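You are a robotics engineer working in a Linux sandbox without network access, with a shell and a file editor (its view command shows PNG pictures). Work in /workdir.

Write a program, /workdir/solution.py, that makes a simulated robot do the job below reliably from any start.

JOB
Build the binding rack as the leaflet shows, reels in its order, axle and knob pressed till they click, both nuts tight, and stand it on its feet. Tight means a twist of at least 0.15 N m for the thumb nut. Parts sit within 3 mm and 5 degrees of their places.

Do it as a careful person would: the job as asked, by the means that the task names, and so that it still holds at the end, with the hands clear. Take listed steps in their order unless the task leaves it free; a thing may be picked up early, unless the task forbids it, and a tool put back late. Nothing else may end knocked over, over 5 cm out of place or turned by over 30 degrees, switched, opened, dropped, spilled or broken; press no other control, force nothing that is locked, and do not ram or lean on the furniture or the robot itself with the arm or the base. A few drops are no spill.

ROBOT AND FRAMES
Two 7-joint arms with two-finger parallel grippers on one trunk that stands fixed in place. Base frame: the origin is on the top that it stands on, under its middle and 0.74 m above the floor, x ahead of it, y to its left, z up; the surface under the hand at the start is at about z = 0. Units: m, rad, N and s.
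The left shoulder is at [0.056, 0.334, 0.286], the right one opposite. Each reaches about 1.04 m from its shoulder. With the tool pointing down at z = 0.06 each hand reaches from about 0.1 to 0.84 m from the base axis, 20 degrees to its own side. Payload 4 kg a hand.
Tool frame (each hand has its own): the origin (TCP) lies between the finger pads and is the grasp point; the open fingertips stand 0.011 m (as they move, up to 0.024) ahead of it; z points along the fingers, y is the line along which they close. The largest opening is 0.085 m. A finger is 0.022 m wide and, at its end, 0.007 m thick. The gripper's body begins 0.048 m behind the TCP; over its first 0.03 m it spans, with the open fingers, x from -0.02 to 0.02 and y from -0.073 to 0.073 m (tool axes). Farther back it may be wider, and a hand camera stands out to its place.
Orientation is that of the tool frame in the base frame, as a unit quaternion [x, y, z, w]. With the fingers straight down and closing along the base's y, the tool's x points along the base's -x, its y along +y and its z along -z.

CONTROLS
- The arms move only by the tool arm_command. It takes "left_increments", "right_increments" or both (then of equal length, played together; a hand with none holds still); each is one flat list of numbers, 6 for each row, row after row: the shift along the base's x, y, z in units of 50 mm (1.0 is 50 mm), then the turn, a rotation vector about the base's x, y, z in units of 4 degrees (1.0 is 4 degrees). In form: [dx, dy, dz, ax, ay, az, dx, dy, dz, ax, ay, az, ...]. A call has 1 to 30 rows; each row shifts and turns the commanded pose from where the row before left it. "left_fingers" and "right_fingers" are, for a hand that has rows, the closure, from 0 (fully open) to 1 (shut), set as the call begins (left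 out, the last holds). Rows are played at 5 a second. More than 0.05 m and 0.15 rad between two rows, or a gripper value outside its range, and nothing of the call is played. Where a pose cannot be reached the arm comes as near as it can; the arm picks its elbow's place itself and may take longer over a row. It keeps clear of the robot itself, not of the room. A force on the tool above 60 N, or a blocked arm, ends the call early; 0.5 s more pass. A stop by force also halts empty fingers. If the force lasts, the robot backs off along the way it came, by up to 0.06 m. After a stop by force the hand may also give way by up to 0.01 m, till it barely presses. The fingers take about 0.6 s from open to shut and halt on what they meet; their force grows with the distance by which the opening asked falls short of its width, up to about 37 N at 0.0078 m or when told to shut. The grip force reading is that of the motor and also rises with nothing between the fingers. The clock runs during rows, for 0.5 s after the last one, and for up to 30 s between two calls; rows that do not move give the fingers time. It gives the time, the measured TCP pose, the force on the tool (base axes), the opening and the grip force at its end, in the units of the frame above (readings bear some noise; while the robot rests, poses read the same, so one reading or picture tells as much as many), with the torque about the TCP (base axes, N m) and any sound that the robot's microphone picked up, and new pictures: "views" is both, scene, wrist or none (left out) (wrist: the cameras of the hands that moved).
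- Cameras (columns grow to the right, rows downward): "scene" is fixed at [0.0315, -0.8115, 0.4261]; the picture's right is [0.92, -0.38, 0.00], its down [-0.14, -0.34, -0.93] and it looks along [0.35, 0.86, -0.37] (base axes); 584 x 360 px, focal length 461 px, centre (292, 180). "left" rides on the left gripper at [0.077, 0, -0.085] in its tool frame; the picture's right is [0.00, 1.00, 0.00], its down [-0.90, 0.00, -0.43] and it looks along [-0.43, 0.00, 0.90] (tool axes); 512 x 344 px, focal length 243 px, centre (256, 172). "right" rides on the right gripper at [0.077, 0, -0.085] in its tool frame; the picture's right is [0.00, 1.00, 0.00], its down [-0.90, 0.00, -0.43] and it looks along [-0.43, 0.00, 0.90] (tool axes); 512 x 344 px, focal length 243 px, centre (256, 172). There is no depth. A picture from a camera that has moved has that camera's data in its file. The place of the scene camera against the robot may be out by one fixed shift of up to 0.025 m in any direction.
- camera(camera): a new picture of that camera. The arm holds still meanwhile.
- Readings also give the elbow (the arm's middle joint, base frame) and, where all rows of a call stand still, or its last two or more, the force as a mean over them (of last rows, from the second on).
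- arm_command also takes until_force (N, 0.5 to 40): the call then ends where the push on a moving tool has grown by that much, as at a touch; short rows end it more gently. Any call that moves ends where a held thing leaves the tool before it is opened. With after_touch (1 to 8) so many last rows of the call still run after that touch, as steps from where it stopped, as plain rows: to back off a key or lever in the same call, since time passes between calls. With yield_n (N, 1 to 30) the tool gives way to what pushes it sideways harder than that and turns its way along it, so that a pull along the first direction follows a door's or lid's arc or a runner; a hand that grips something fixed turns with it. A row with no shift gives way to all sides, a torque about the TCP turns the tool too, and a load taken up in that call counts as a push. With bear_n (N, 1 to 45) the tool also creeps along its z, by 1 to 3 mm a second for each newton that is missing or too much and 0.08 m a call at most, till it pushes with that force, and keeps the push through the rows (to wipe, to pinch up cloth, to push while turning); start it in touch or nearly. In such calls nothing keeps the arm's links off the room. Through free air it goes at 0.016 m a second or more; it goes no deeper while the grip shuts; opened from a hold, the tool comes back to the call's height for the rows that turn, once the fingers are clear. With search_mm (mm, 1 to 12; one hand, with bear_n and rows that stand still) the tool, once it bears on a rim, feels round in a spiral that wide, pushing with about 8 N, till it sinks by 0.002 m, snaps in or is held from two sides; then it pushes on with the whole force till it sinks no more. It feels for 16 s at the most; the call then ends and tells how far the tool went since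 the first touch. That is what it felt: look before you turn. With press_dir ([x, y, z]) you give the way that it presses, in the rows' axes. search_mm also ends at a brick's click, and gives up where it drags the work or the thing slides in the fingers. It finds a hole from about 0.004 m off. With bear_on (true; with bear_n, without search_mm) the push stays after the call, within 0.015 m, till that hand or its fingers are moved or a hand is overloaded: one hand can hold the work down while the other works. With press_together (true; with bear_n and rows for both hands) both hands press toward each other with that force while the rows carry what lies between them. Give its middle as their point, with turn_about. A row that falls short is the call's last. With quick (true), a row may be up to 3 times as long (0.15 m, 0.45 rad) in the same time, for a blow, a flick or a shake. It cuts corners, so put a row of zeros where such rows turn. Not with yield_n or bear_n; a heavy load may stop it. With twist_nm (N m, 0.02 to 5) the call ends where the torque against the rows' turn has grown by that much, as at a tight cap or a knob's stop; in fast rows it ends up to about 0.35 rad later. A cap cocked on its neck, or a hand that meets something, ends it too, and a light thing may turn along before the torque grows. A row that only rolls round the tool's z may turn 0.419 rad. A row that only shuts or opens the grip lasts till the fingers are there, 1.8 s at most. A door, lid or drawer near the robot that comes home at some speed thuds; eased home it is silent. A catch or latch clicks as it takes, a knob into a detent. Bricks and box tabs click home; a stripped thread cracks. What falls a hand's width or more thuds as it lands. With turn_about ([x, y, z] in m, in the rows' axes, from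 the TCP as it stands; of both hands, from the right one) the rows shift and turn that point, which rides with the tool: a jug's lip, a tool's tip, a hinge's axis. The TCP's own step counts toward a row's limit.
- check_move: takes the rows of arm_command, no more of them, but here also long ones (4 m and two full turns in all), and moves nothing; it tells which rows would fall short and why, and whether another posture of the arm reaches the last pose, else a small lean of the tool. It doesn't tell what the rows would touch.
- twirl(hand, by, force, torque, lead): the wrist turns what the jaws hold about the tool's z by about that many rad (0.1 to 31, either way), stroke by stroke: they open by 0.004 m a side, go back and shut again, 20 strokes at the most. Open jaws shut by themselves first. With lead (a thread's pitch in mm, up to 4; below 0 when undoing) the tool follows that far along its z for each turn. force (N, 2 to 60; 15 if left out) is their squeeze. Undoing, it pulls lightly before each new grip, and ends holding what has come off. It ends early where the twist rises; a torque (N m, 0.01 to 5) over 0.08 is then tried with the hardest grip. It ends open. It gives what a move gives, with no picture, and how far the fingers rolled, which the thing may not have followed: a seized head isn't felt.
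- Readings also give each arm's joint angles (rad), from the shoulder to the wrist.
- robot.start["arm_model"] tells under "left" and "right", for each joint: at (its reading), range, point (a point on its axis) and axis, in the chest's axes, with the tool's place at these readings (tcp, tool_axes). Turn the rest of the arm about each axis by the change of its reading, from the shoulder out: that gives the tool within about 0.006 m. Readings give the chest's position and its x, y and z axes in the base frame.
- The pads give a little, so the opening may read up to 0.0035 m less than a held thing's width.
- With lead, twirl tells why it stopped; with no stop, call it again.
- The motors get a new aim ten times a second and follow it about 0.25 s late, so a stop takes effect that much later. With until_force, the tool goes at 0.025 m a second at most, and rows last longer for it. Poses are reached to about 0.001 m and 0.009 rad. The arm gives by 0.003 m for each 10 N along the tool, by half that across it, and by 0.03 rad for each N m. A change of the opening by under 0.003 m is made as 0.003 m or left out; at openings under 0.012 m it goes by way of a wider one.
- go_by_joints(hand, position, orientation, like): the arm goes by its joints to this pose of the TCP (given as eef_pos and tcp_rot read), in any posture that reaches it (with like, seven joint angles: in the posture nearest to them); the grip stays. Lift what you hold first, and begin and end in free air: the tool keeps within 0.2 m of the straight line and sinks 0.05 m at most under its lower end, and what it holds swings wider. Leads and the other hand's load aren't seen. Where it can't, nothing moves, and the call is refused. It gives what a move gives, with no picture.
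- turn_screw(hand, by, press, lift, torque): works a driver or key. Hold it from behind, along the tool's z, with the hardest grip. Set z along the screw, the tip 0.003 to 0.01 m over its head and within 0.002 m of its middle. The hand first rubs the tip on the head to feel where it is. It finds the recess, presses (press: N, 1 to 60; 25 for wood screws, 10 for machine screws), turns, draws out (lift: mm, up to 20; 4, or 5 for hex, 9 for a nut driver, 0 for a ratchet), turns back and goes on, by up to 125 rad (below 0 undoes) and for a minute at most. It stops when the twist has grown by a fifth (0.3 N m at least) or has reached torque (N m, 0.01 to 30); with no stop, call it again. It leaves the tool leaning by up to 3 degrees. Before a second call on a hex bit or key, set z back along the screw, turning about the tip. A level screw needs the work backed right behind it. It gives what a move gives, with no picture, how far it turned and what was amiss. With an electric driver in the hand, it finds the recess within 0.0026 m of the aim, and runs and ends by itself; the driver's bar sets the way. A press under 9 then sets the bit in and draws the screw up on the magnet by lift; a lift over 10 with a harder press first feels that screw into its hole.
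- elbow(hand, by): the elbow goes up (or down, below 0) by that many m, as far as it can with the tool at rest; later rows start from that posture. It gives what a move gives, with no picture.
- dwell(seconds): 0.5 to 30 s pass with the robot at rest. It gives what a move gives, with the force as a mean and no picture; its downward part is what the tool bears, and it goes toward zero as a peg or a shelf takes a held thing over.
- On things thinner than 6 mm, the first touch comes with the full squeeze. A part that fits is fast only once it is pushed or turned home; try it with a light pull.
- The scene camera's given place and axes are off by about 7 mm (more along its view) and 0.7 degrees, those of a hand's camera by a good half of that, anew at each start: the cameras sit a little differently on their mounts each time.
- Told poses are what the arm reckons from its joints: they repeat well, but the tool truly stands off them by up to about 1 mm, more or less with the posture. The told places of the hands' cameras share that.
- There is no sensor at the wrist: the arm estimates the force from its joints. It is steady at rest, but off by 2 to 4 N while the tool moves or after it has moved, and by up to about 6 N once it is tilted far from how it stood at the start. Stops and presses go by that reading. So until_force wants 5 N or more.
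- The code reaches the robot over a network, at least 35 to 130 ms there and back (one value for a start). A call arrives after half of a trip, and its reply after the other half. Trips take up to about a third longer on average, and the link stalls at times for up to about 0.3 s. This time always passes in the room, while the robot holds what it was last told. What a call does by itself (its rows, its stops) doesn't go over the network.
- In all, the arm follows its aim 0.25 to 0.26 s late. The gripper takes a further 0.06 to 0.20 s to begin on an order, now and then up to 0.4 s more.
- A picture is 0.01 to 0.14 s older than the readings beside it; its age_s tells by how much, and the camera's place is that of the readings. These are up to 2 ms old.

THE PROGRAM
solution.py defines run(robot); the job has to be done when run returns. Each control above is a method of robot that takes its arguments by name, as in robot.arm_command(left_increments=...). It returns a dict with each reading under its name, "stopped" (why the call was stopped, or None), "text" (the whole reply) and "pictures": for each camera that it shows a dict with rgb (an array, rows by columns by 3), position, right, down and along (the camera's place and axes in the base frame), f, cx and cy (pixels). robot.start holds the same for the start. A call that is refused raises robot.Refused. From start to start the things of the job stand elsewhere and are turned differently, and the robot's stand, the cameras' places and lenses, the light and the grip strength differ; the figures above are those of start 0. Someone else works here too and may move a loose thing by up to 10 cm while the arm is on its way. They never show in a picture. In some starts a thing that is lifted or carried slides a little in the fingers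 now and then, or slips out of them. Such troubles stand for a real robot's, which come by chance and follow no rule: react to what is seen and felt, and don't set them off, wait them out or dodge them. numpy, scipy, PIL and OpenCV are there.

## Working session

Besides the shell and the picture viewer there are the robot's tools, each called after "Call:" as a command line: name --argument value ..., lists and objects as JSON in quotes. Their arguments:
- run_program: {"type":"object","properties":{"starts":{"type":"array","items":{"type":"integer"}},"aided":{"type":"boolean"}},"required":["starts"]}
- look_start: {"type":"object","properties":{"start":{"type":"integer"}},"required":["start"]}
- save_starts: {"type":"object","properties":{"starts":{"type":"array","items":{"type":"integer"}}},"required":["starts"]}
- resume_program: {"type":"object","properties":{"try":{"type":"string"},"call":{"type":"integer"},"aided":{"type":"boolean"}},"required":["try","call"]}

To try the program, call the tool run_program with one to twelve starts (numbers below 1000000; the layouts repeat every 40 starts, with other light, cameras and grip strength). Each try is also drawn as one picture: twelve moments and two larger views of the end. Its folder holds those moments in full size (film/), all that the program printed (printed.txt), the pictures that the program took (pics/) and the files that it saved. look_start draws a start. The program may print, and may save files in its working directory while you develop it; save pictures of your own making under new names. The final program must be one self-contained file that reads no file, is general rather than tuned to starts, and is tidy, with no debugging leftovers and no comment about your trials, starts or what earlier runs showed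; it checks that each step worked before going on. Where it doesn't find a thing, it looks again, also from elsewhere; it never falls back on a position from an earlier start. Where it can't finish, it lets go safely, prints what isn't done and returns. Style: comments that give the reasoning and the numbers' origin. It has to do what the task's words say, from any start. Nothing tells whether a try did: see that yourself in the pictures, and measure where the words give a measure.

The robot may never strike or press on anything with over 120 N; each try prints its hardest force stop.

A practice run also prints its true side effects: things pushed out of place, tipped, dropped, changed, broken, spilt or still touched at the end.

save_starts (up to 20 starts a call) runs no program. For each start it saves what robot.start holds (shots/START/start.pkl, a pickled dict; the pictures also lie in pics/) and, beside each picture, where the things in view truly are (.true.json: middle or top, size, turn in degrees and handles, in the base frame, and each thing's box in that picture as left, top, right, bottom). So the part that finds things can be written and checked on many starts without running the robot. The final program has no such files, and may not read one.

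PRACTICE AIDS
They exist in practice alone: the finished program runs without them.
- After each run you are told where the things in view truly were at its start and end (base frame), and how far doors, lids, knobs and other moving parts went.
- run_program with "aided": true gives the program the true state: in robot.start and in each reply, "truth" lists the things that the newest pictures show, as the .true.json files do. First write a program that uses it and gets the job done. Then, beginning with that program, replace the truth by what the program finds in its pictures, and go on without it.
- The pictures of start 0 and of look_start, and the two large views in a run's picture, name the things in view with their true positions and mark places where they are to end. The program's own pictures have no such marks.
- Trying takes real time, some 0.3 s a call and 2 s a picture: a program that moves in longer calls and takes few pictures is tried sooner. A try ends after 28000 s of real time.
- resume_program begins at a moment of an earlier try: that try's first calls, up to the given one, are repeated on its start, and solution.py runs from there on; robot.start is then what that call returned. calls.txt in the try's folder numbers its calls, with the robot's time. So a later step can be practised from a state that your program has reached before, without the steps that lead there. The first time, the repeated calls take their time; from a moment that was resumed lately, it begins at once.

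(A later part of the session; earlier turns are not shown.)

```bash
cd /workdir && cat src/e_motion.py
```

```text
# ------------------------------------------------------------------------ moving the hands
TOUCH = 7.0      # N; the force reading is off by up to 4 N while the arm moves


class Way:
    """A planned run of one hand through some poses, with its first and last posture."""

    def __init__(self, cost, hand, poses, q, q_end, tag):
        self.cost, self.hand, self.poses, self.q, self.q_end, self.tag = cost, hand, poses, q, q_end, tag


class Hands:
    """The robot's controls, with planning against what is known of the bench."""

    def __init__(self, robot):
        self.robot, self.reading = robot, robot.start
        self.arms = {hand: Arm(robot.start, hand) for hand in HANDS}
        self.mounts = {hand: np.zeros(6) for hand in HANDS}
        self.held = dict.fromkeys(HANDS)         # the thing in each hand
        self.hold = dict.fromkeys(HANDS)         # and its pose in the tool frame
        self.way_out = dict.fromkeys(HANDS)      # see withdraw()
        self.things = []
        self.heard = collections.Counter()       # how often each sound has come
        self.mishaps = 0                         # so far; each one makes the planner try other detours
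        # Until they are seen, the walls count as just clear of the arms, and all up to the
        # top of the axle as solid.
        reach = np.vstack([self.body(hand) for hand in HANDS])
        self.corner = (reach[:, :2] + reach[:, 3:]).max(0).clip(min=(0.64, 0.39))
        self.floor = OVER_ALL

    # ---- state
    def pose(self, hand):
        return Pose(self.reading[hand + '_eef_pos'],
                    Rotation.from_quat(self.reading[hand + '_tcp_rot']).as_matrix())

    def joints(self, hand):
        return np.array(self.reading[hand + '_joint angles'])

    def opening(self, hand):
        return self.reading[hand + '_gripper_width']

    def force(self, hand):
        return np.array(self.reading[hand + '_ft_force'])

    def body(self, hand):
        return self.arms[hand].body(self.joints(hand), self.opening(hand))

    @property
    def clicks(self):
        """How many push fits are home. Each snaps as it goes in, and pops if it comes out again."""
        return self.heard['snap'] + self.heard['click'] - self.heard['pop']

    def listen(self, reply):
        for text in reply['text'].splitlines():
            if text.startswith('heard:'):
                self.heard.update(text[6:].replace(',', ' ').split())
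        return reply

    def call(self, control, **arguments):
        self.reading = self.listen(getattr(self.robot, control)(**arguments))
        for hand, thing in self.held.items():
            if thing is not None:
                thing.pose = self.pose(hand) @ self.hold[hand]
        return self.reading['stopped']

    def view(self, hand, picture):
        return View(picture, self.mounts[hand], self.pose(hand), self.opening(hand),
                    np.vstack([MAST, self.arms[hand].column, self.body(other(hand))]))

    def look(self, hand):
        """A picture from this hand, once it has come to rest."""
        self.rest(hand)
        return self.view(hand, self.listen(self.robot.camera(camera=hand))['pictures'][hand])

    # ---- straight moves
    def rows(self, hand, rows, **options):
        """Play rows of (shift, rotation vector); gives the reason if the call was stopped."""
        rows = np.reshape(rows, (-1, 6)) / np.repeat([0.05, np.radians(4)], 3)
        for first in range(0, len(rows), 30):
            options[hand + '_increments'] = rows[first:first + 30].ravel().tolist()
            stopped = self.call('arm_command', **options)
            if stopped:
                return stopped
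        return None

    def rest(self, hand, rows=1, **options):
        return self.rows(hand, np.zeros((rows, 6)), **options)

    def move(self, hand, goal, step=0.02, touch=None):
        """Go straight to a pose. With touch (N), stop at such a push and tell if there was one."""
        now = self.pose(hand)
        change = np.append(goal.p - now.p, to_rotvec(goal.R @ now.R.T))
        shift, spin = now.distance(goal)
        count = int(max(shift / step, spin / 0.08)) + 1
        # Shorter first and last rows keep the lagging arm on the line and let it settle.
        shares = np.r_[0.5, np.ones(count - 1), 0.35, 0.15] / count
        stopped = self.rows(hand, np.outer(shares, change), **({'until_force': touch} if touch else {}))
        self.check_hold(hand)
        if stopped and not (touch and 'as much as was asked' in stopped):
            raise Trouble(f'the {hand} hand was {stopped}')
        if not stopped and not touch and self.pose(hand).distance(goal)[0] > 0.004:
            # An arm that set out while pressing on something ends off by as much as it was sprung.
            if self.move(hand, goal, 0.005, TOUCH) or self.pose(hand).distance(goal)[0] > 0.006:
                raise Trouble(f'the {hand} hand fell short of its goal')
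        return bool(stopped)

    def settle(self, hand, goal, point=(0, 0, 0)):
        """Go to a pose, and bring one point of the tool frame as near to its place as can be.

        The controller ignores changes of under about 1 mm, so each correction rides on a
        small hop. Against something in the way, corrections would only add up to a hard push.
        """
        free = self.force(hand)
        self.move(hand, goal)
        for _ in range(3):
            self.rest(hand)
            error = goal.at(point) - self.pose(hand).at(point)
            if np.linalg.norm(error) < 0.0007 or np.linalg.norm(self.force(hand) - free) > TOUCH:
                break
            self.rows(hand, [[*(error + 0.0015 * Z), 0, 0, 0], [0, 0, -0.0015, 0, 0, 0]])

    def roll(self, hand, angle, step=0.4, **options):
        """Roll about the tool's z, in rows of at most step; gives the reason if it was stopped."""
        count = int(abs(angle) / step) + 1
        return self.rows(hand, [[0, 0, 0, *self.pose(hand).R[:, 2] * angle / count]] * count + [[0] * 6], **options)

    def press(self, hand, clicks, most=50):
        """Push down harder and harder, up to a force, till so many push fits are home; then ease off.

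        The arm is springy, so that a step of 2 mm adds about 5 N. Push fits take 45 N at most.
        """
        top, free, steps = self.pose(hand).p[2], self.force(hand)[2], 0
        while self.clicks < clicks and self.force(hand)[2] - free < most and steps < 20:
            if self.rows(hand, [[0, 0, -0.002, 0, 0, 0], [0] * 6]):
                return
            steps += 1
        spring = self.pose(hand).p[2] - (top - 0.002 * steps)
        self.rows(hand, [[0, 0, spring / 4, 0, 0, 0]] * 4 + [[0] * 6])

    def set_opening(self, hand, opening):
        if abs(self.opening(hand) - opening) > 0.002 or opening == 0:
            self.rest(hand, **{hand + '_fingers': float(np.clip(1 - opening / FULL_OPENING, 0, 1))})

    def check_hold(self, hand):
        thing = self.held[hand]
        if thing is not None and self.opening(hand) < min(thing.gripped - 0.003, 0.7 * thing.gripped):
            self.held[hand] = None
            thing.lost = True
            raise Trouble(f'the {thing.name} slipped out of the {hand} hand')

    def withdraw(self, hand):
        """Leave close quarters by the way in: straight up to a height, then to a pose.

        Whoever takes the hand close to something notes these in way_out, with the opening
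        for empty fingers, so that it also gets out when a step breaks off.
        """
        if self.way_out[hand]:
            opening, height, pose = self.way_out[hand]
            if self.held[hand] is None:
                squeezing = self.reading[hand + '_gripper_force'] > 10
                self.set_opening(hand, max(opening, self.opening(hand) + 0.005 * squeezing))
            if self.pose(hand).p[2] < height - 0.003:
                self.move(hand, self.pose(hand).raised(height - self.pose(hand).p[2]), step=0.012)
            self.move(hand, pose)
            self.way_out[hand] = None

    # ---- planning
    def room(self, hand, opening=None, load=None, mate=None, others=None, without=None, snug=False):
        """The obstacles for one arm.

        load is (thing, its pose in the tool frame), and mate the thing that it goes onto or
        comes off. others are spheres for the other arm, if that is not where it will be.
        without is a thing to leave out. With snug, the fingers keep no margin from things.
        """
        if load is None and self.held[hand] is not None:
            load = self.held[hand], self.hold[hand]
        gone = load[0] if load else without
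        carried = [gone, *gone.riders] if gone else []
        mates = [t for t in ([mate, *mate.riders] if mate else []) if t not in carried]
        things = spheres_of(t for t in self.things if t not in carried + mates and not t.lost)
        return Room(self.arms[hand], cores(things) if snug else things,
                    np.vstack([MAST, self.body(other(hand)) if others is None else others]),
                    self.corner, self.floor, self.opening(hand) if opening is None else opening,
                    load[0].boxes(load[1]) if load else [], np.vstack([spheres_of(mates)] + [things] * snug))

    def ways(self, hand, options, **room):
        """Plan options of (cost, poses, tag); gives each option's best Way, the best first."""
        ways = {}
        if options:
            for cost, k, *ends in self.room(hand, **room).postures([o[:2] for o in options], self.joints(hand)):
                _, poses, tag = options[k]
                across = max(0, poses[-1].p[1] * (-1 if hand == 'left' else 1))
                ways.setdefault(k, Way(cost + 4 * across, hand, poses, *ends, tag))
        return sorted(ways.values(), key=lambda way: way.cost)

    def travel(self, hand, q, tight=False):
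        """Go by the joints to a posture; False if no way is found.

        Unless things are tight, the way gives everything a berth, the other arm a wide one.
        """
        room = self.room(hand, others=self.body(other(hand)) + (0, 0, 0, 0 if tight else 0.02))
        path = room.path(self.joints(hand), q, self.mishaps, 0.001 if tight else 0.015)
        for node in path or []:
            self.move_joints(hand, self.joints(hand), node)
        return path is not None

    def move_joints(self, hand, q0, q1):
        """One straight move of the joints.

        go_by_joints takes a detour where the tool would stray 0.2 m from its line or sink
        0.05 m under its lower end, and refuses some moves. So a move is halved till it keeps
        well within those bounds and is accepted; a short one can also be made in rows.
        """
        _, _, p, R = self.arms[hand].forward(np.linspace(q0, q1, 11))
        strays = np.linalg.norm(p - np.linspace(p[0], p[-1], 11), axis=1).max()
        if strays < 0.1 and p[:, 2].min() > min(p[0, 2], p[-1, 2]) - 0.025:
            try:
                stopped = self.call('go_by_joints', hand=hand, position=p[-1].tolist(), like=q1.tolist(),
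                                    orientation=Rotation.from_matrix(R[-1]).as_quat().tolist())
            except self.robot.Refused:
                if np.abs(q1 - q0).max() < 0.25:
                    self.move(hand, Pose(p[-1], R[-1]))
                    return
            else:
                self.check_hold(hand)
                if stopped:
                    raise Trouble(f'the {hand} arm was {stopped}')
                return
        self.move_joints(hand, q0, (q0 + q1) / 2)
        self.move_joints(hand, (q0 + q1) / 2, q1)

    def reach(self, ways):
        """Go to the first pose of the best of these ways that a path leads to, if any."""
        tries = [(way, False) for way in ways[:6]] + [(way, True) for way in ways[:2]]
        return next((way for way, tight in tries if self.travel(way.hand, way.q, tight)), None)

    def view_options(self, target, distance, sides, leans=(0.0,)):
        """Poses that put a point in the middle of the picture; the first side is preferred."""
        options = []
        for side, lean in itertools.product(sides, leans):
            R = tool_axes(side, lean)
            pose = Pose(target - R @ (CAMERA_AT + distance * CAMERA_ALONG), R)
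            options.append((abs(wrap(side - sides[0])) + 2 * abs(lean - leans[0]), [pose], None))
        return options


def other(hand):
    return HANDS[1 - HANDS.index(hand)]
```

```bash
cd /workdir && cat src/a_head.py src/c_things.py src/d_view.py
```

```text
"""Build the binding rack that the leaflet shows, and stand it on its feet.

The rack is built lying on its fixed cheek, with the axle and both rods upright, so that
every part goes on from above. The hands' cameras find the parts; each part is measured
again before it is taken and, in the fingers, before it is put on. Spacers, reels and
sleeves are carried all the way down to their seats by a hand that leans clear of the
shaft. The controller does not know the room, so postures and paths are planned here.

Units are m, rad and N, in the robot's base frame, unless a name or comment says degrees.
"""
import collections
import contextlib
import functools
import itertools

import cv2
import numpy as np
from scipy.spatial import cKDTree
from scipy.spatial.transform import Rotation

# ------------------------------------------------------------------ the kit, as measured
# A cheek is a T: a foot bar with a round-ended stem. Its own frame has the origin under
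# the axle hole, x along the bar, y up the stem and z through the board.
BOARD = 0.014
BAR_HALF, BAR_TOP, FOOT = 0.072, -0.056, -0.092
STEM_HALF, STEM_TOP = 0.022, 0.026
RODS = np.array([[-0.052, -0.074, 0.0], [0.052, -0.074, 0.0]])
ROD_R, AXLE_R = 0.003, 0.005
TIP_Z = 0.215                    # where the rods and the seated axle end
OVER_ALL = TIP_Z + 0.015         # a height that clears everything on the bench
AXLE_LENGTH, AXLE_STUB, COLLAR_R, COLLAR_H = 0.213, 0.012, 0.009, 0.003
# Outer radius, height and bore radius of the turned parts.
TURNED = {'reel': (0.028, 0.030, 0.006), 'spacer': (0.0115, 0.010, 0.006),
          'sleeve': (0.009, 0.087, 0.0038), 'nut': (0.013, 0.013, 0.003),
          'knob': (0.013, 0.020, 0.0), 'axle': (AXLE_R, AXLE_LENGTH, 0.0),
          'rod': (ROD_R, TIP_Z, 0.0)}
# Radius by which their lower and upper rims are rounded.
ROUNDINGS = {'reel': (0.001, 0.001), 'spacer': (0.0005, 0.0005), 'nut': (0.0008, 0.0008), 'knob': (0.0003, 0.0045)}
# The holder is a board with a socket for the axle and four pegs for the sleeves, along x.
HOLDER_HALF, HOLDER_H, PEG_TOP = (0.1275, 0.030), 0.016, 0.040
SOCKET_X, PEG_XS = -0.100, (-0.047, 0.003, 0.053, 0.103)
# The leaflet is an A3 sheet on a stand; the bench stands in a corner of the room.
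LEAFLET_W, LEAFLET_H, LEAFLET_SLOPE = 0.420, 0.297, np.radians(60)
BENCH_DEPTH, BENCH_WIDTH = 0.79, 1.17
# Where its view from above shows the four reels, from the fixed cheek to the knob.
LEAFLET_REELS = [(0.088 + 0.0193 * k, 0.044, 0) for k in range(4)]
# Hue (degrees) of each reel against the grey bench.
REEL_HUES = {'red': 0, 'yellow': 43, 'teal': 175, 'purple': 270}

HANDS = ('left', 'right')
X, Y, Z = np.eye(3)


class Trouble(Exception):
    """A step did not work out; the message says what was seen or felt."""


class NoRoom(Trouble):
    """Nothing can be moved to give the hands more room at these things."""

    def __init__(self, things):
        super().__init__(f'the hands cannot get at the {things[0].name} as they need to')
        self.things = things


# ------------------------------------------------------------------------------ geometry
def unit(v):
    v = np.asarray(v, float)
    return v / np.maximum(np.linalg.norm(v, axis=-1, keepdims=True), 1e-12)


def turn(axis, angle):
    """Rotation matrices about one axis, for one angle or an array of them."""
    angle = np.asarray(angle, float)[..., None, None]
    x, y, z = axis
    k = np.array([[0, -z, y], [z, 0, -x], [-y, x, 0]], float)
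    return np.eye(3) + np.sin(angle) * k + (1 - np.cos(angle)) * (k @ k)


def from_rotvec(v):
    return Rotation.from_rotvec(v).as_matrix()


def to_rotvec(R):
    return Rotation.from_matrix(R).as_rotvec()


def swing(a, b):
    """The smallest rotation that takes direction a to direction b."""
    axis = np.cross(unit(a), unit(b))
    return from_rotvec(unit(axis) * np.arctan2(np.linalg.norm(axis), unit(a) @ unit(b)))


def wrap(angle):
    return (angle + np.pi) % (2 * np.pi) - np.pi


def heading(v):
    return float(np.arctan2(v[1], v[0]))


def level(angle):
    """The level unit vector with this heading."""
    return np.array([np.cos(angle), np.sin(angle), 0.0])


def flat(v):
    return np.array([v[0], v[1], 0.0])


class Pose:
    """A place p and axes R (as columns). a @ b is pose b, given in a, seen from outside a."""

    def __init__(self, p=(0, 0, 0), R=None):
        self.p = np.array(p, float)
        self.R = np.eye(3) if R is None else np.array(R, float)

    def __matmul__(self, other):
        return Pose(self.at(other.p), self.R @ other.R)

    def inverse(self):
        return Pose(-self.R.T @ self.p, self.R.T)

    def at(self, local):
        return np.asarray(local, float) @ self.R.T + self.p

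    def local(self, point):
        return (np.asarray(point, float) - self.p) @ self.R

    def moved(self, shift):
        return Pose(self.p + shift, self.R)

    def raised(self, dz):
        return self.moved(dz * Z)

    def toward(self, other, share):
        return Pose(self.p + share * (other.p - self.p),
                    from_rotvec(share * to_rotvec(other.R @ self.R.T)) @ self.R)

    def distance(self, other):
        """Shift and turn between two poses."""
        return np.linalg.norm(other.p - self.p), np.linalg.norm(to_rotvec(other.R @ self.R.T))

    @property
    def yaw(self):
        return heading(self.R[:, 0])


def lying(point, yaw=0.0):
    return Pose(point, turn(Z, yaw))


def tool_axes(side, lean=0.0):
    """Fingers down, camera on the given heading, the hand leaning over to the camera's side."""
    return turn(Z, side) @ turn(Y, lean) @ np.diag([1.0, -1.0, -1.0])


def line(a, b, spacing):
    a, b = np.asarray(a, float), np.asarray(b, float)
    return np.linspace(a, b, max(2, int(np.ceil(np.linalg.norm(b - a) / spacing)) + 1))


def balls(points, radius):
    """Obstacles are sets of spheres: rows of x, y, z and radius."""
    points = np.asarray(points, float).reshape(-1, 3)
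    return np.column_stack([points, np.broadcast_to(radius, len(points))])


def cores(spheres):
    """Spheres bulge out of what they stand for; shrunk like this they lie just within it."""
    return balls(spheres[:, :3], np.maximum(0.55 * spheres[:, 3], spheres[:, 3] - 0.008))


def slab_balls(x0, x1, y0, y1, height):
    """Spheres that fill a board lying on z = 0; they bulge out of it by about 2 mm."""
    r = height / 2
    xs = line([x0 + r], [x1 - r], 1.6 * r)[:, 0]
    ys = line([y0 + r], [y1 - r], 1.6 * r)[:, 0]
    return balls([(x, y, r) for x in xs for y in ys], r + 0.002)


# ------------------------------------------------------------------ the things on the bench
def circle(radius, count, middle=(0, 0, 0)):
    """Points of a level circle, and their outward normals."""
    normals = np.array([level(a) for a in (np.arange(count) + 0.5) * 2 * np.pi / count])
    return middle + radius * normals, normals


def border(corners, spacing):
    """Points along a level, anticlockwise polygon, clear of its corners, and their normals."""
    points, normals = [], []
    for a, b in zip(corners, np.roll(corners, -1, axis=0)):
        count = max(1, int(np.linalg.norm(b - a) / spacing))
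        points += [a + (b - a) * share for share in (np.arange(count) + 1) / (count + 1)]
        normals += [np.cross(unit(b - a), Z)] * count
    return np.array(points), np.array(normals)


def cylinder_outline(eye, radius, bottom, top, roundings=(0, 0)):
    """The silhouette of an upright cylinder: points, tangents and directions out of it."""
    rim, normals = circle(radius, 12 + int(radius / 0.001))
    faces_eye = ((eye - rim) * normals).sum(1) > 0
    points, tangents, out = [], [], []
    for z, up, rounding in zip((bottom, top), (-1, 1), roundings):
        # It runs along a rim where just one of the two faces there shows.
        shows = faces_eye != (up * (eye[2] - z) > 0)
        tangents.append(np.cross(Z, normals[shows]))
        out.append(normals[shows] + up * Z)
        # On a rounded rim, it runs where the ray grazes the rounding.
        core = rim[shows] + z * Z - rounding * out[-1]
        grazed = unit(np.cross(tangents[-1], core - eye))
        points.append(core + rounding * grazed * np.sign((grazed * out[-1]).sum(1, keepdims=True)))
    if np.hypot(*eye[:2]) > 1.5 * radius:
        zs = line([bottom], [top], 0.005)[1:-1]
        for sign in (-1, 1):
            normal = level(heading(eye) + sign * np.arccos(radius / np.hypot(*eye[:2])))
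            points.append(radius * normal + zs * Z)
            tangents.append(np.tile(Z, (len(zs), 1)))
            out.append(np.tile(normal, (len(zs), 1)))
    return np.vstack(points), np.vstack(tangents), np.vstack(out)


CHEEK_SHAPE = np.array(
    [(-STEM_HALF, BAR_TOP, 0), (-BAR_HALF, BAR_TOP, 0), (-BAR_HALF, FOOT, 0), (BAR_HALF, FOOT, 0),
     (BAR_HALF, BAR_TOP, 0), (STEM_HALF, BAR_TOP, 0)]
    + [(STEM_HALF * np.cos(a), STEM_TOP * np.sin(a), 0) for a in np.linspace(0, np.pi, 13)])
HOLDER_SHAPE = np.array([(-1, -1, 0), (1, -1, 0), (1, 1, 0), (-1, 1, 0)]) * [*HOLDER_HALF, 0]
# The sheet's own frame (x to the right, y up the page) on its stand, which faces along -x.
SHEET = Pose((0, 0, 0.007), np.column_stack([-Y, turn(Y, -LEAFLET_SLOPE) @ X, turn(Y, -LEAFLET_SLOPE) @ Z]))
SHEET_SHAPE = np.array([(-0.5, 0, 0), (0.5, 0, 0), (0.5, 1, 0), (-0.5, 1, 0)]) * [LEAFLET_W, LEAFLET_H, 0]
BOARDS = {'frame': (CHEEK_SHAPE, BOARD), 'cheek': (CHEEK_SHAPE, BOARD), 'holder': (HOLDER_SHAPE, HOLDER_H)}
HOLES = {'frame': [(0 * Z, 0.0042)], 'cheek': [(0 * Z, 0.006)] + [(rod, 0.0038) for rod in RODS], 'holder': []}
AXLE_PIECES = [(COLLAR_R, AXLE_STUB, AXLE_STUB + COLLAR_H), (AXLE_R, AXLE_STUB + COLLAR_H, AXLE_LENGTH)]
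HOLDER_SEATS = [('axle', Pose((SOCKET_X, 0, HOLDER_H - AXLE_STUB)))] + [
    ('sleeve', Pose((x, 0, HOLDER_H))) for x in PEG_XS]
SMALL_PARTS = {'spacer': 5, 'nut': 2, 'knob': 1}
ONE_WAY = ('axle', 'knob')       # the other turned parts go on with either end first


@functools.cache
def own_balls(kind):
    """Spheres that fill a thing, in its own frame."""
    if kind == 'leaflet':
        # The sheet rises from its foot along x; its stand fills the room behind it.
        sheet = [SHEET.at((x, y, -0.010)) for y in np.linspace(0.008, LEAFLET_H - 0.008, 14)
                 for x in np.linspace(-1, 1, 19) * (LEAFLET_W / 2 - 0.01)]
        stand = [(x, y, z) for y in (-0.195, 0.195) for z in np.arange(0.015, 0.24, 0.028)
                 for x in np.arange(0.04 + z / np.tan(LEAFLET_SLOPE), 0.21, 0.028)]
        return balls(sheet + stand, 0.018)
    if kind == 'holder':
        (x, y), pegs = HOLDER_HALF, [(x, 0, z) for x in PEG_XS for z in np.arange(0.02, PEG_TOP, 0.006)]
        return np.vstack([slab_balls(-x, x, -y, y, HOLDER_H), balls(pegs, 0.004)])
    if kind in BOARDS:
        rods = [balls(line(rod + BOARD * Z, rod + (TIP_Z - 0.002) * Z, 0.006), ROD_R + 0.0005)
                for rod in RODS if kind == 'frame']
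        return np.vstack([slab_balls(-BAR_HALF, BAR_HALF, FOOT, BAR_TOP, BOARD),
                          slab_balls(-STEM_HALF, STEM_HALF, BAR_TOP - 0.01, STEM_TOP, BOARD)] + rods)
    radius, height, _ = TURNED[kind]
    if height > 3 * radius:
        return balls(line(0.6 * radius * Z, (height - 0.6 * radius) * Z, radius), 1.08 * radius)
    r = min(height / 2, 0.008)
    return np.vstack([balls(circle(radius - r, int(4 * radius / r), z * Z)[0], r + 0.001)
                      for z in np.unique([r, height / 2, height - r])]
                     + [balls(height / 2 * Z, min(radius, height / 2))])


class Thing:
    """A part, the holder or the leaflet. Its origin is on its underside, with z up.

    A thing that sits on another one rides with it: its seat is then its pose on that carrier.
    """

    def __init__(self, kind, pose, colour=None):
        self.kind, self.colour = kind, colour
        self.name = f'{colour} {kind}' if colour else kind
        self.carrier, self.seat, self.riders = None, pose, []
        self.lost = False            # it is not where the pose says
        self.askew = False           # it leans on something, or lies on top of it
        self.mishaps = 0             # how much has gone wrong since it was last taken
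        self.rescues = 0             # how often it was reached for in an awkward spot
        self.turned = 0.0            # how far a nut has been screwed on
        self.gripped = None          # the fingers' opening when they took it

    @property
    def pose(self):
        return self.carrier.pose @ self.seat if self.carrier else self.seat

    @pose.setter
    def pose(self, pose):
        self.seat = self.carrier.pose.inverse() @ pose if self.carrier else pose

    def put_on(self, carrier, seat):
        """Make it a rider of a carrier, or (None) a loose thing again."""
        if self.carrier:
            self.carrier.riders.remove(self)
        if carrier:
            carrier.riders.append(self)
        self.carrier, self.seat = carrier, seat

    @property
    def height(self):
        return {**BOARDS, **TURNED, 'leaflet': (0, 0)}[self.kind][1]

    @property
    def middle(self):
        return self.pose.at((0, (FOOT + STEM_TOP) / 2 * (self.kind in ('frame', 'cheek')), self.height / 2))

    @property
    def fallen(self):
        return abs(self.pose.R[2, 2]) < 0.5

    def balls(self):
        own = own_balls(self.kind)
        return balls(self.pose.at(own[:, :3]), own[:, 3])

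    def boxes(self, pose):
        """Boxes round it and its riders, for it standing at this pose."""
        if self.kind in BOARDS:
            top = TIP_Z if self.kind == 'frame' else BOARD
            own = [box(-BAR_HALF, BAR_HALF, FOOT, BAR_TOP, 0, BOARD, pose),
                   box(-STEM_HALF, STEM_HALF, BAR_TOP, STEM_TOP, 0, BOARD, pose)]
            own += [box(x - ROD_R, x + ROD_R, y - ROD_R, y + ROD_R, 0, top, pose) for x, y, _ in RODS]
        else:
            # Two crossed boxes hug a round part better than one.
            r = TURNED[self.kind][0]
            own = [box(-r, r, -0.7 * r, 0.7 * r, 0, self.height, pose),
                   box(-0.7 * r, 0.7 * r, -r, r, 0, self.height, pose)]
        return own + [b for rider in self.riders for b in rider.boxes(pose @ rider.seat)]

    def outline(self, eye):
        """The edges that show from eye: points, tangents and directions out of the thing."""
        pose = self.pose
        eye = pose.local(eye)
        if self.kind == 'leaflet':
            points, out = border(SHEET_SHAPE, 0.01)
            points, tangents, out = SHEET.at(points), np.cross(Z, out) @ SHEET.R.T, out @ SHEET.R.T
        elif self.kind in BOARDS:
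            # A board's sides lie in shade or in light, so only its top face has sure edges.
            points, out = border(BOARDS[self.kind][0], 0.005)
            for middle, radius in HOLES[self.kind] * (not self.riders and not self.carrier):
                rim, normals = circle(radius, 10, middle)
                points, out = np.vstack([points, rim]), np.vstack([out, -normals])
            points = points + self.height * Z * (eye[2] > 0)
            tangents = np.cross(Z, out)
        else:
            pieces = AXLE_PIECES if self.kind == 'axle' else [
                (TURNED[self.kind][0], 0, self.height, ROUNDINGS.get(self.kind, (0, 0)))]
            points, tangents, out = map(np.vstack, zip(*(cylinder_outline(eye, *p) for p in pieces)))
            if self.kind == 'reel':
                # The tape is wound narrower than the flanges, so only their rims count.
                rims = tangents[:, 2] == 0
                points, tangents, out = points[rims], tangents[rims], out[rims]
            if self.kind == 'axle' and not self.fallen:
                # The shaft hides the far part of the collar. Its own sides, steel against
                # grey, are too vague to outvote the collar, so only their ends count.
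                behind = (points @ flat(eye) < 0) & (np.abs(points @ level(heading(eye) + np.pi / 2)) < 0.007)
                up = points[:, 2] - AXLE_STUB - COLLAR_H
                keep = np.where(up > 0, (up < 0.03) | (points[:, 2] > AXLE_LENGTH - 0.015), ~behind)
                points, tangents, out = points[keep], tangents[keep], out[keep]
        return pose.at(points), tangents @ pose.R.T, out @ pose.R.T


def spheres_of(things):
    return np.vstack([thing.balls() for thing in things] + [np.zeros((0, 4))])


@contextlib.contextmanager
def supposing(thing, pose):
    """Think of a thing as being somewhere else for a moment."""
    seat, thing.pose = thing.seat, pose
    try:
        yield
    finally:
        thing.seat = seat


# ------------------------------------------------------------------------------- pictures
class View:
    """One picture, with the camera's true pose and what hides parts of it.

    mount is this camera's error on its mount (shift and turn in its own axes). It is shared
    between the camera's views, so calibrating it corrects them all.
    """

    def __init__(self, picture, mount, tool, opening, robot_parts):
        self.rgb = picture['rgb']
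        self.smooth = cv2.GaussianBlur(self.rgb.astype(np.float32), (0, 0), 0.7)
        axes = np.array([picture['right'], picture['down'], picture['along']]).T
        self.told = Pose(picture['position'], Rotation.from_matrix(axes).as_matrix())
        self.f, self.centre = picture['f'], np.array([picture['cx'], picture['cy']]) - 0.5
        self.mount, self.tool, self.opening, self.robot_parts = mount, tool, opening, robot_parts

    @property
    def camera(self):
        return self.told @ Pose(self.mount[:3], from_rotvec(self.mount[3:]))

    def project(self, points):
        local = self.camera.local(points)
        return self.centre + self.f * local[..., :2] / np.maximum(local[..., 2:], 1e-3)

    def at_height(self, pixels, z):
        """Where the rays through these pixels meet a level plane."""
        camera, pixels = self.camera, np.asarray(pixels, float)
        rays = np.concatenate([(pixels - self.centre) / self.f, np.ones_like(pixels[..., :1])], -1) @ camera.R.T
        return camera.p + rays * (z - camera.p[2]) / np.minimum(rays[..., 2:], -1e-3)

    def sample(self, points, image=None):
        """Colours at a two-dimensional array of points."""
        return read(self.smooth if image is None else image, self.project(points))

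    def sees(self, points, blockers=None, border=3):
        """Which points are in the picture and not behind the fingers, the robot or blockers."""
        shape, points = np.shape(points)[:-1], np.reshape(points, (-1, 3))
        pixels, eye = self.project(points), self.camera.p
        seen = ((pixels > border) & (pixels < np.array(self.rgb.shape[1::-1]) - 1 - border)).all(1)
        inside = np.flatnonzero(seen)
        start = self.tool.local(eye)
        span = self.tool.local(points[inside]) - start
        span[np.abs(span) < 1e-9] = 1e-9
        for pose, half in hand_boxes(self.opening)[:5]:
            a, b = (pose.p - half - 0.0015 - start) / span, (pose.p + half + 0.0015 - start) / span
            enter, leave = np.minimum(a, b).max(1), np.maximum(a, b).min(1)
            seen[inside[(enter < leave) & (enter < 1) & (leave > 0)]] = False
        spheres = self.robot_parts if blockers is None else np.vstack([self.robot_parts, blockers])
        rays, to_spheres = (points[inside] - eye).astype(np.float32), (spheres[:, :3] - eye).astype(np.float32)
        lengths = np.linalg.norm(rays, axis=1, keepdims=True)
        along = rays / lengths @ to_spheres.T
        limit = np.sqrt(np.maximum((to_spheres ** 2).sum(1) - spheres[:, 3] ** 2, 0)).astype(np.float32)
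        seen[inside[((along > limit) & (along < lengths)).any(1)]] = False
        return seen.reshape(shape)


def read(image, pixels):
    pixels = np.clip(pixels, -1e4, 1e4).astype(np.float32)
    return cv2.remap(image, pixels[..., 0], pixels[..., 1], cv2.INTER_LINEAR, borderMode=cv2.BORDER_REPLICATE)


def plane_grid(xs, ys, z=0.0):
    """Points of a level grid: x along the rows' index, y along the columns'."""
    return np.stack([*np.meshgrid(xs, ys, indexing='ij'), np.full((len(xs), len(ys)), z)], -1)


def hsv(colours):
    """Hue in degrees (red lies at 0, from -60 up), saturation and brightness."""
    colours = np.asarray(colours, np.float32)
    h, s, v = cv2.cvtColor(colours.reshape(-1, 1, 3), cv2.COLOR_RGB2HSV).reshape(-1, 3).T
    return (a.reshape(colours.shape[:-1]) for a in (np.where(h > 315, h - 360, h), s, v))


def find_corner(views):
    """x of the wall ahead and y of the wall on the left (None where not seen).

    Both run along the base's axes, and show as lines where grey bench meets brown panelling.
    """
    cell = 0.005
    xs, ys = np.arange(-0.1, 0.9, cell), np.arange(-0.7, 0.95, cell)
    grid, votes = plane_grid(xs, ys), [np.zeros(len(xs)), np.zeros(len(ys))]
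    for view in views:
        hue, saturation, bright = hsv(view.sample(grid))
        seen = view.sees(grid)
        bench = seen & (saturation < 0.35) & (bright > 30)
        wall = seen & (saturation > 0.55) & (hue > 5) & (hue < 42)
        for axis in (0, 1):
            edge = np.all([np.roll(bench, k, axis) for k in (1, 3, 6)]
                          + [np.roll(wall, -k, axis) for k in (1, 3, 6, 15)], axis=0)
            votes[axis] += edge.sum(1 - axis)
    corner = []
    for values, count, least in zip((xs, ys), votes, (0.6, 0.36)):
        count = np.convolve(count * (values > least) * (values < values[-16]), [1, 1, 1], 'same')
        corner.append(values[count.argmax()] if count.max() > 20 else None)
    return corner
```

```bash
cd /workdir && cat src/h_look.py
```

```text
# ------------------------------------------------------------------- keeping track of things
# A tour of the bench: hand, the point looked at, and the camera's heading in degrees. The
# headings differ widely, which is what tells a camera's mount error from a thing's place.
# The right arm goes first, since the left one may stand close by a wall not yet seen.
TOUR = [('right', (0.42, 0.10), -90), ('right', (0.18, -0.15), 0), ('right', (0.30, -0.45), 90),
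        ('right', (0.48, -0.25), -135), ('left', (0.33, 0.0), 90), ('left', (0.13, 0.22), 0),
        ('left', (0.48, 0.36), -90), ('left', (0.20, 0.50), -45)]
# Play in the fingers, in level axes with y along their closing. Mostly a thing sits as it was
# taken, which is known better than one view can tell. Its weight can pull it some way down
# the pads, and a knock can shift or turn it between them.
SNUG = np.array([0.0006, 0.0004, 0.0006, 0.005, 0.012, 0.005])
SLID = np.array([0.0008, 0.0005, 0.005, 0.005, 0.015, 0.005])
KNOCKED = np.array([0.005, 0.0005, 0.005, 0.005, 0.15, 0.005])


class Lookout(Hands):
    """Finds the things of the job, and finds them again."""

    def __init__(self, robot):
        super().__init__(robot)
        self.order, self.homes = None, {}
        self.fixtures = np.vstack([MAST] + [arm.column for arm in self.arms.values()])

    def all(self, kind):
        return [thing for thing in self.things if thing.kind == kind]

    def look_at(self, hand, point, side, distance=0.52):
        """A view of a point on the bench from about this heading, or None if out of reach."""
        point = np.append(np.minimum(point[:2], self.corner - 0.12), 0)
        sides = side + np.radians([0, 20, -20, 40, -40, 70, -70])
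        options = [(cost + 8 * more, poses, tag) for more in (0, 0.06)
                   for cost, poses, tag in self.view_options(point, distance + more, sides, (0.0, 0.25))]
        return self.look(hand) if self.reach(self.ways(hand, options)) else None

    def survey(self):
        """Find the walls and all things, read the leaflet, and calibrate the cameras."""
        views = [self.view(hand, self.robot.start['pictures'][hand]) for hand in HANDS]
        for shift in ((0, 0), (-0.06, 0.06), (0.06, -0.06)):
            for hand, point, side in TOUR:
                self.corner = np.array([old if new is None else new
                                        for old, new in zip(self.corner, find_corner(views))])
                view = self.look_at(hand, np.add(point, shift), np.radians(side) + 8 * shift[0])
                views += [view] if view else []
            self.things = identify(views, self.corner, self.fixtures) or []
            self.order = self.things and read_leaflet(views, self.all('leaflet')[0])
            if self.order:
                break
            # Something may have been moved meanwhile, so the next tour counts alone.
            views = views[-1:]
        else:
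            raise Trouble('not all parts were found, or the leaflet could not be read')
        self.floor = 0.0
        self.find_homes()

    def find_homes(self):
        """Each hand waits high up on its own side, as far out as the wall allows."""
        for hand, sign in zip(HANDS, (1, -1)):
            options = [(10 * k / 8, [Pose(self.arms[hand].shoulder * (1, 1, 0) + 0.25 * level(a) + 0.45 * Z,
                                          tool_axes(a))], None)
                       for k, a in enumerate(sign * np.radians(np.arange(45, -46, -15)))]
            self.homes[hand] = self.ways(hand, options, others=np.zeros((0, 4)))[0]

    def at_home(self, hand):
        """The arm's spheres when it is out of the other one's way."""
        return self.arms[hand].body(self.homes[hand].q, self.opening(hand))

    def go_home(self, hand):
        if np.abs(self.joints(hand) - self.homes[hand].q).max() > 0.3 and not self.reach([self.homes[hand]]):
            raise Trouble(f'the {hand} arm found no way back')

    def measure(self, view, thing):
        """Correct the pose of a thing that is not held; None if it is out of view."""
        found = refit([view], thing, self.things)
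        if found is False:
            # It may have gone with what it sits on.
            thing.lost = (thing.carrier or thing).lost = True
            raise Trouble(f'the {thing.name} is no longer where it was')
        return found

    def measure_hold(self, views, hand):
        """Correct the pose of the held thing in the fingers, where it shows."""
        thing, tool = self.held[hand], self.pose(hand)
        # Edges behind it can match two thirds of its outline by chance, so a big change needs more.
        guesses = ([(thing.pose, SNUG, least_share(thing), 0.07)]
                   + [(thing.pose.raised(-dz), SLID, 0.74, 0.07) for dz in np.arange(0, 0.021, 0.004)]
                   + [(thing.pose, KNOCKED, 0.74, 0.2 if len(views) == 1 else 0)])
        refit(views, thing, [], guesses, lying(tool.p, heading(tool.R[:, 1]) + np.pi / 2))
        self.hold[hand] = tool.inverse() @ thing.pose

    def side_views(self, hand):
        """A view of the held thing from the other hand, if that can look about along the fingers' closing."""
        helper, closing = other(hand), heading(self.pose(hand).R[:, 1])
        options = [(2 * abs(np.sin(side)) - lean, poses, None)
                   for side, lean in itertools.product(np.radians(np.arange(0, 360, 20)), (0.2, 0.5, 0.8))
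                   for _, poses, _ in self.view_options(self.held[hand].middle, 0.32, [closing + side], [lean])]
        self.set_opening(helper, FULL_OPENING)
        if not self.reach(self.ways(helper, options)):
            return []
        view = self.look(helper)
        self.go_home(helper)
        return [view]

    def free_hands(self, point):
        """The empty hands, the one on this point's side first."""
        return [hand for hand in HANDS[::1 if point[1] > 0 else -1] if self.held[hand] is None]

    def look_round(self, point, distance, count=3):
        """Views of a point from headings that lie at least 60 degrees apart."""
        views = []
        for hand in self.free_hands(point):
            self.go_home(other(hand))
            self.set_opening(hand, FULL_OPENING)
            options = [(2 * abs(lean) + 8 * more, poses, None) for more in (0, 0.08) for lean in (0.0, 0.3, -0.3)
                       for _, poses, _ in self.view_options(
                           point, distance + more, np.radians(np.arange(0, 360, 30)), [lean])]
            while len(views) < count:
                fresh = [option for option in options
                         if all(abs(wrap(option[1][0].yaw - view.tool.yaw)) > 1 for view in views)]
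                if not self.reach(self.ways(hand, fresh)):
                    break
                views.append(self.look(hand))
            if len(views) == count:
                break
        return views

    def searches(self, point, scopes):
        """Searches round a point, as views and the corners of what they cover.

        A scope is how far off the cameras stand and how far the search reaches, or None for the whole bench.
        """
        low, high = self.corner - (BENCH_DEPTH, BENCH_WIDTH), self.corner - 0.005
        for scope in scopes:
            if scope:
                distance, reach = scope
                views = self.look_round(np.append(point[:2].clip(low + 0.05, high - 0.05), point[2]), distance)
                yield views, (point[:2] - reach).clip(low, high - reach), (point[:2] + reach).clip(low + reach, high)
            else:
                views = []
                for hand, spot, side in TOUR:
                    hand = hand if self.held[hand] is None else other(hand)
                    self.go_home(other(hand))
                    views += filter(None, [self.look_at(hand, spot, np.radians(side), 0.46)])
                yield views, low, high

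    def sightings(self, thing, places):
        """Yield sightings of a lost thing from ever wider searches.

        Shadows and corners can pass for a small part, so all but the clearest are rated anew from close by.
        """
        def search(point, scopes, hints=()):
            for views, low, high in self.searches(point, scopes):
                known = [t for t in self.things if not t.lost and t.carrier is not thing]
                yield Search(views, low, high, thing, known, self.fixtures).sightings(places, hints) if views else []

        close, seen = (0.34, 0.17) if thing.kind in (*BOARDS, 'axle') else (0.22, 0.09), []
        last = np.append(thing.middle[:2], max([0.02] + [0.6 * seat.p[2] for carrier, seat in places if carrier]))
        for wide, sightings in enumerate(search(last, [(0.34, 0.17), (0.5, 0.4), None])):
            for far in sightings[:3]:
                if not wide and not far.askew and far.score > least_share(thing) + 0.33:
                    yield far
                elif not far.near(seen):
                    seen.append(far)
                    yield from next(search(far.middle, [close], [far] * (not far.carrier)))[:1]

    def stay_high(self):
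        """While something tall is astray, the hands go straight up and then stay above it."""
        self.floor = OVER_ALL
        for hand in sorted(HANDS, key=lambda hand: -self.pose(hand).p[2]):
            lowest = np.append(spheres_of(filter(None, [self.held[hand]]))[:, 2], self.pose(hand).p[2]).min() - 0.06
            if lowest < OVER_ALL:
                self.rows(hand, [[0, 0, (OVER_ALL - lowest) / 15, 0, 0, 0]] * 15)
                self.check_hold(hand)

    def find(self, thing, places=()):
        """Find a lost thing: at one of these places (carrier, seat), or anywhere."""
        if thing.kind in ('frame', 'holder', 'axle'):
            self.stay_high()
        thing.lost, found = True, []
        thing.put_on(None, thing.pose)
        for sighting in self.sightings(thing, places):
            found.append(sighting)
            if sighting.score > least_share(thing) + 0.17:
                break
        # Of doubtful sightings, those near its last place are likelier.
        best = max(found, key=lambda one: one.score - 0.2 * np.linalg.norm(flat(one.middle - thing.middle)), default=None)
        if not best or best.score < least_share(thing) - 0.05:
            raise Trouble(f'the {thing.name} is nowhere to be seen')
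        thing.put_on(best.carrier, best.seat)
        thing.lost, thing.askew, self.floor = False, best.askew, 0.0
```

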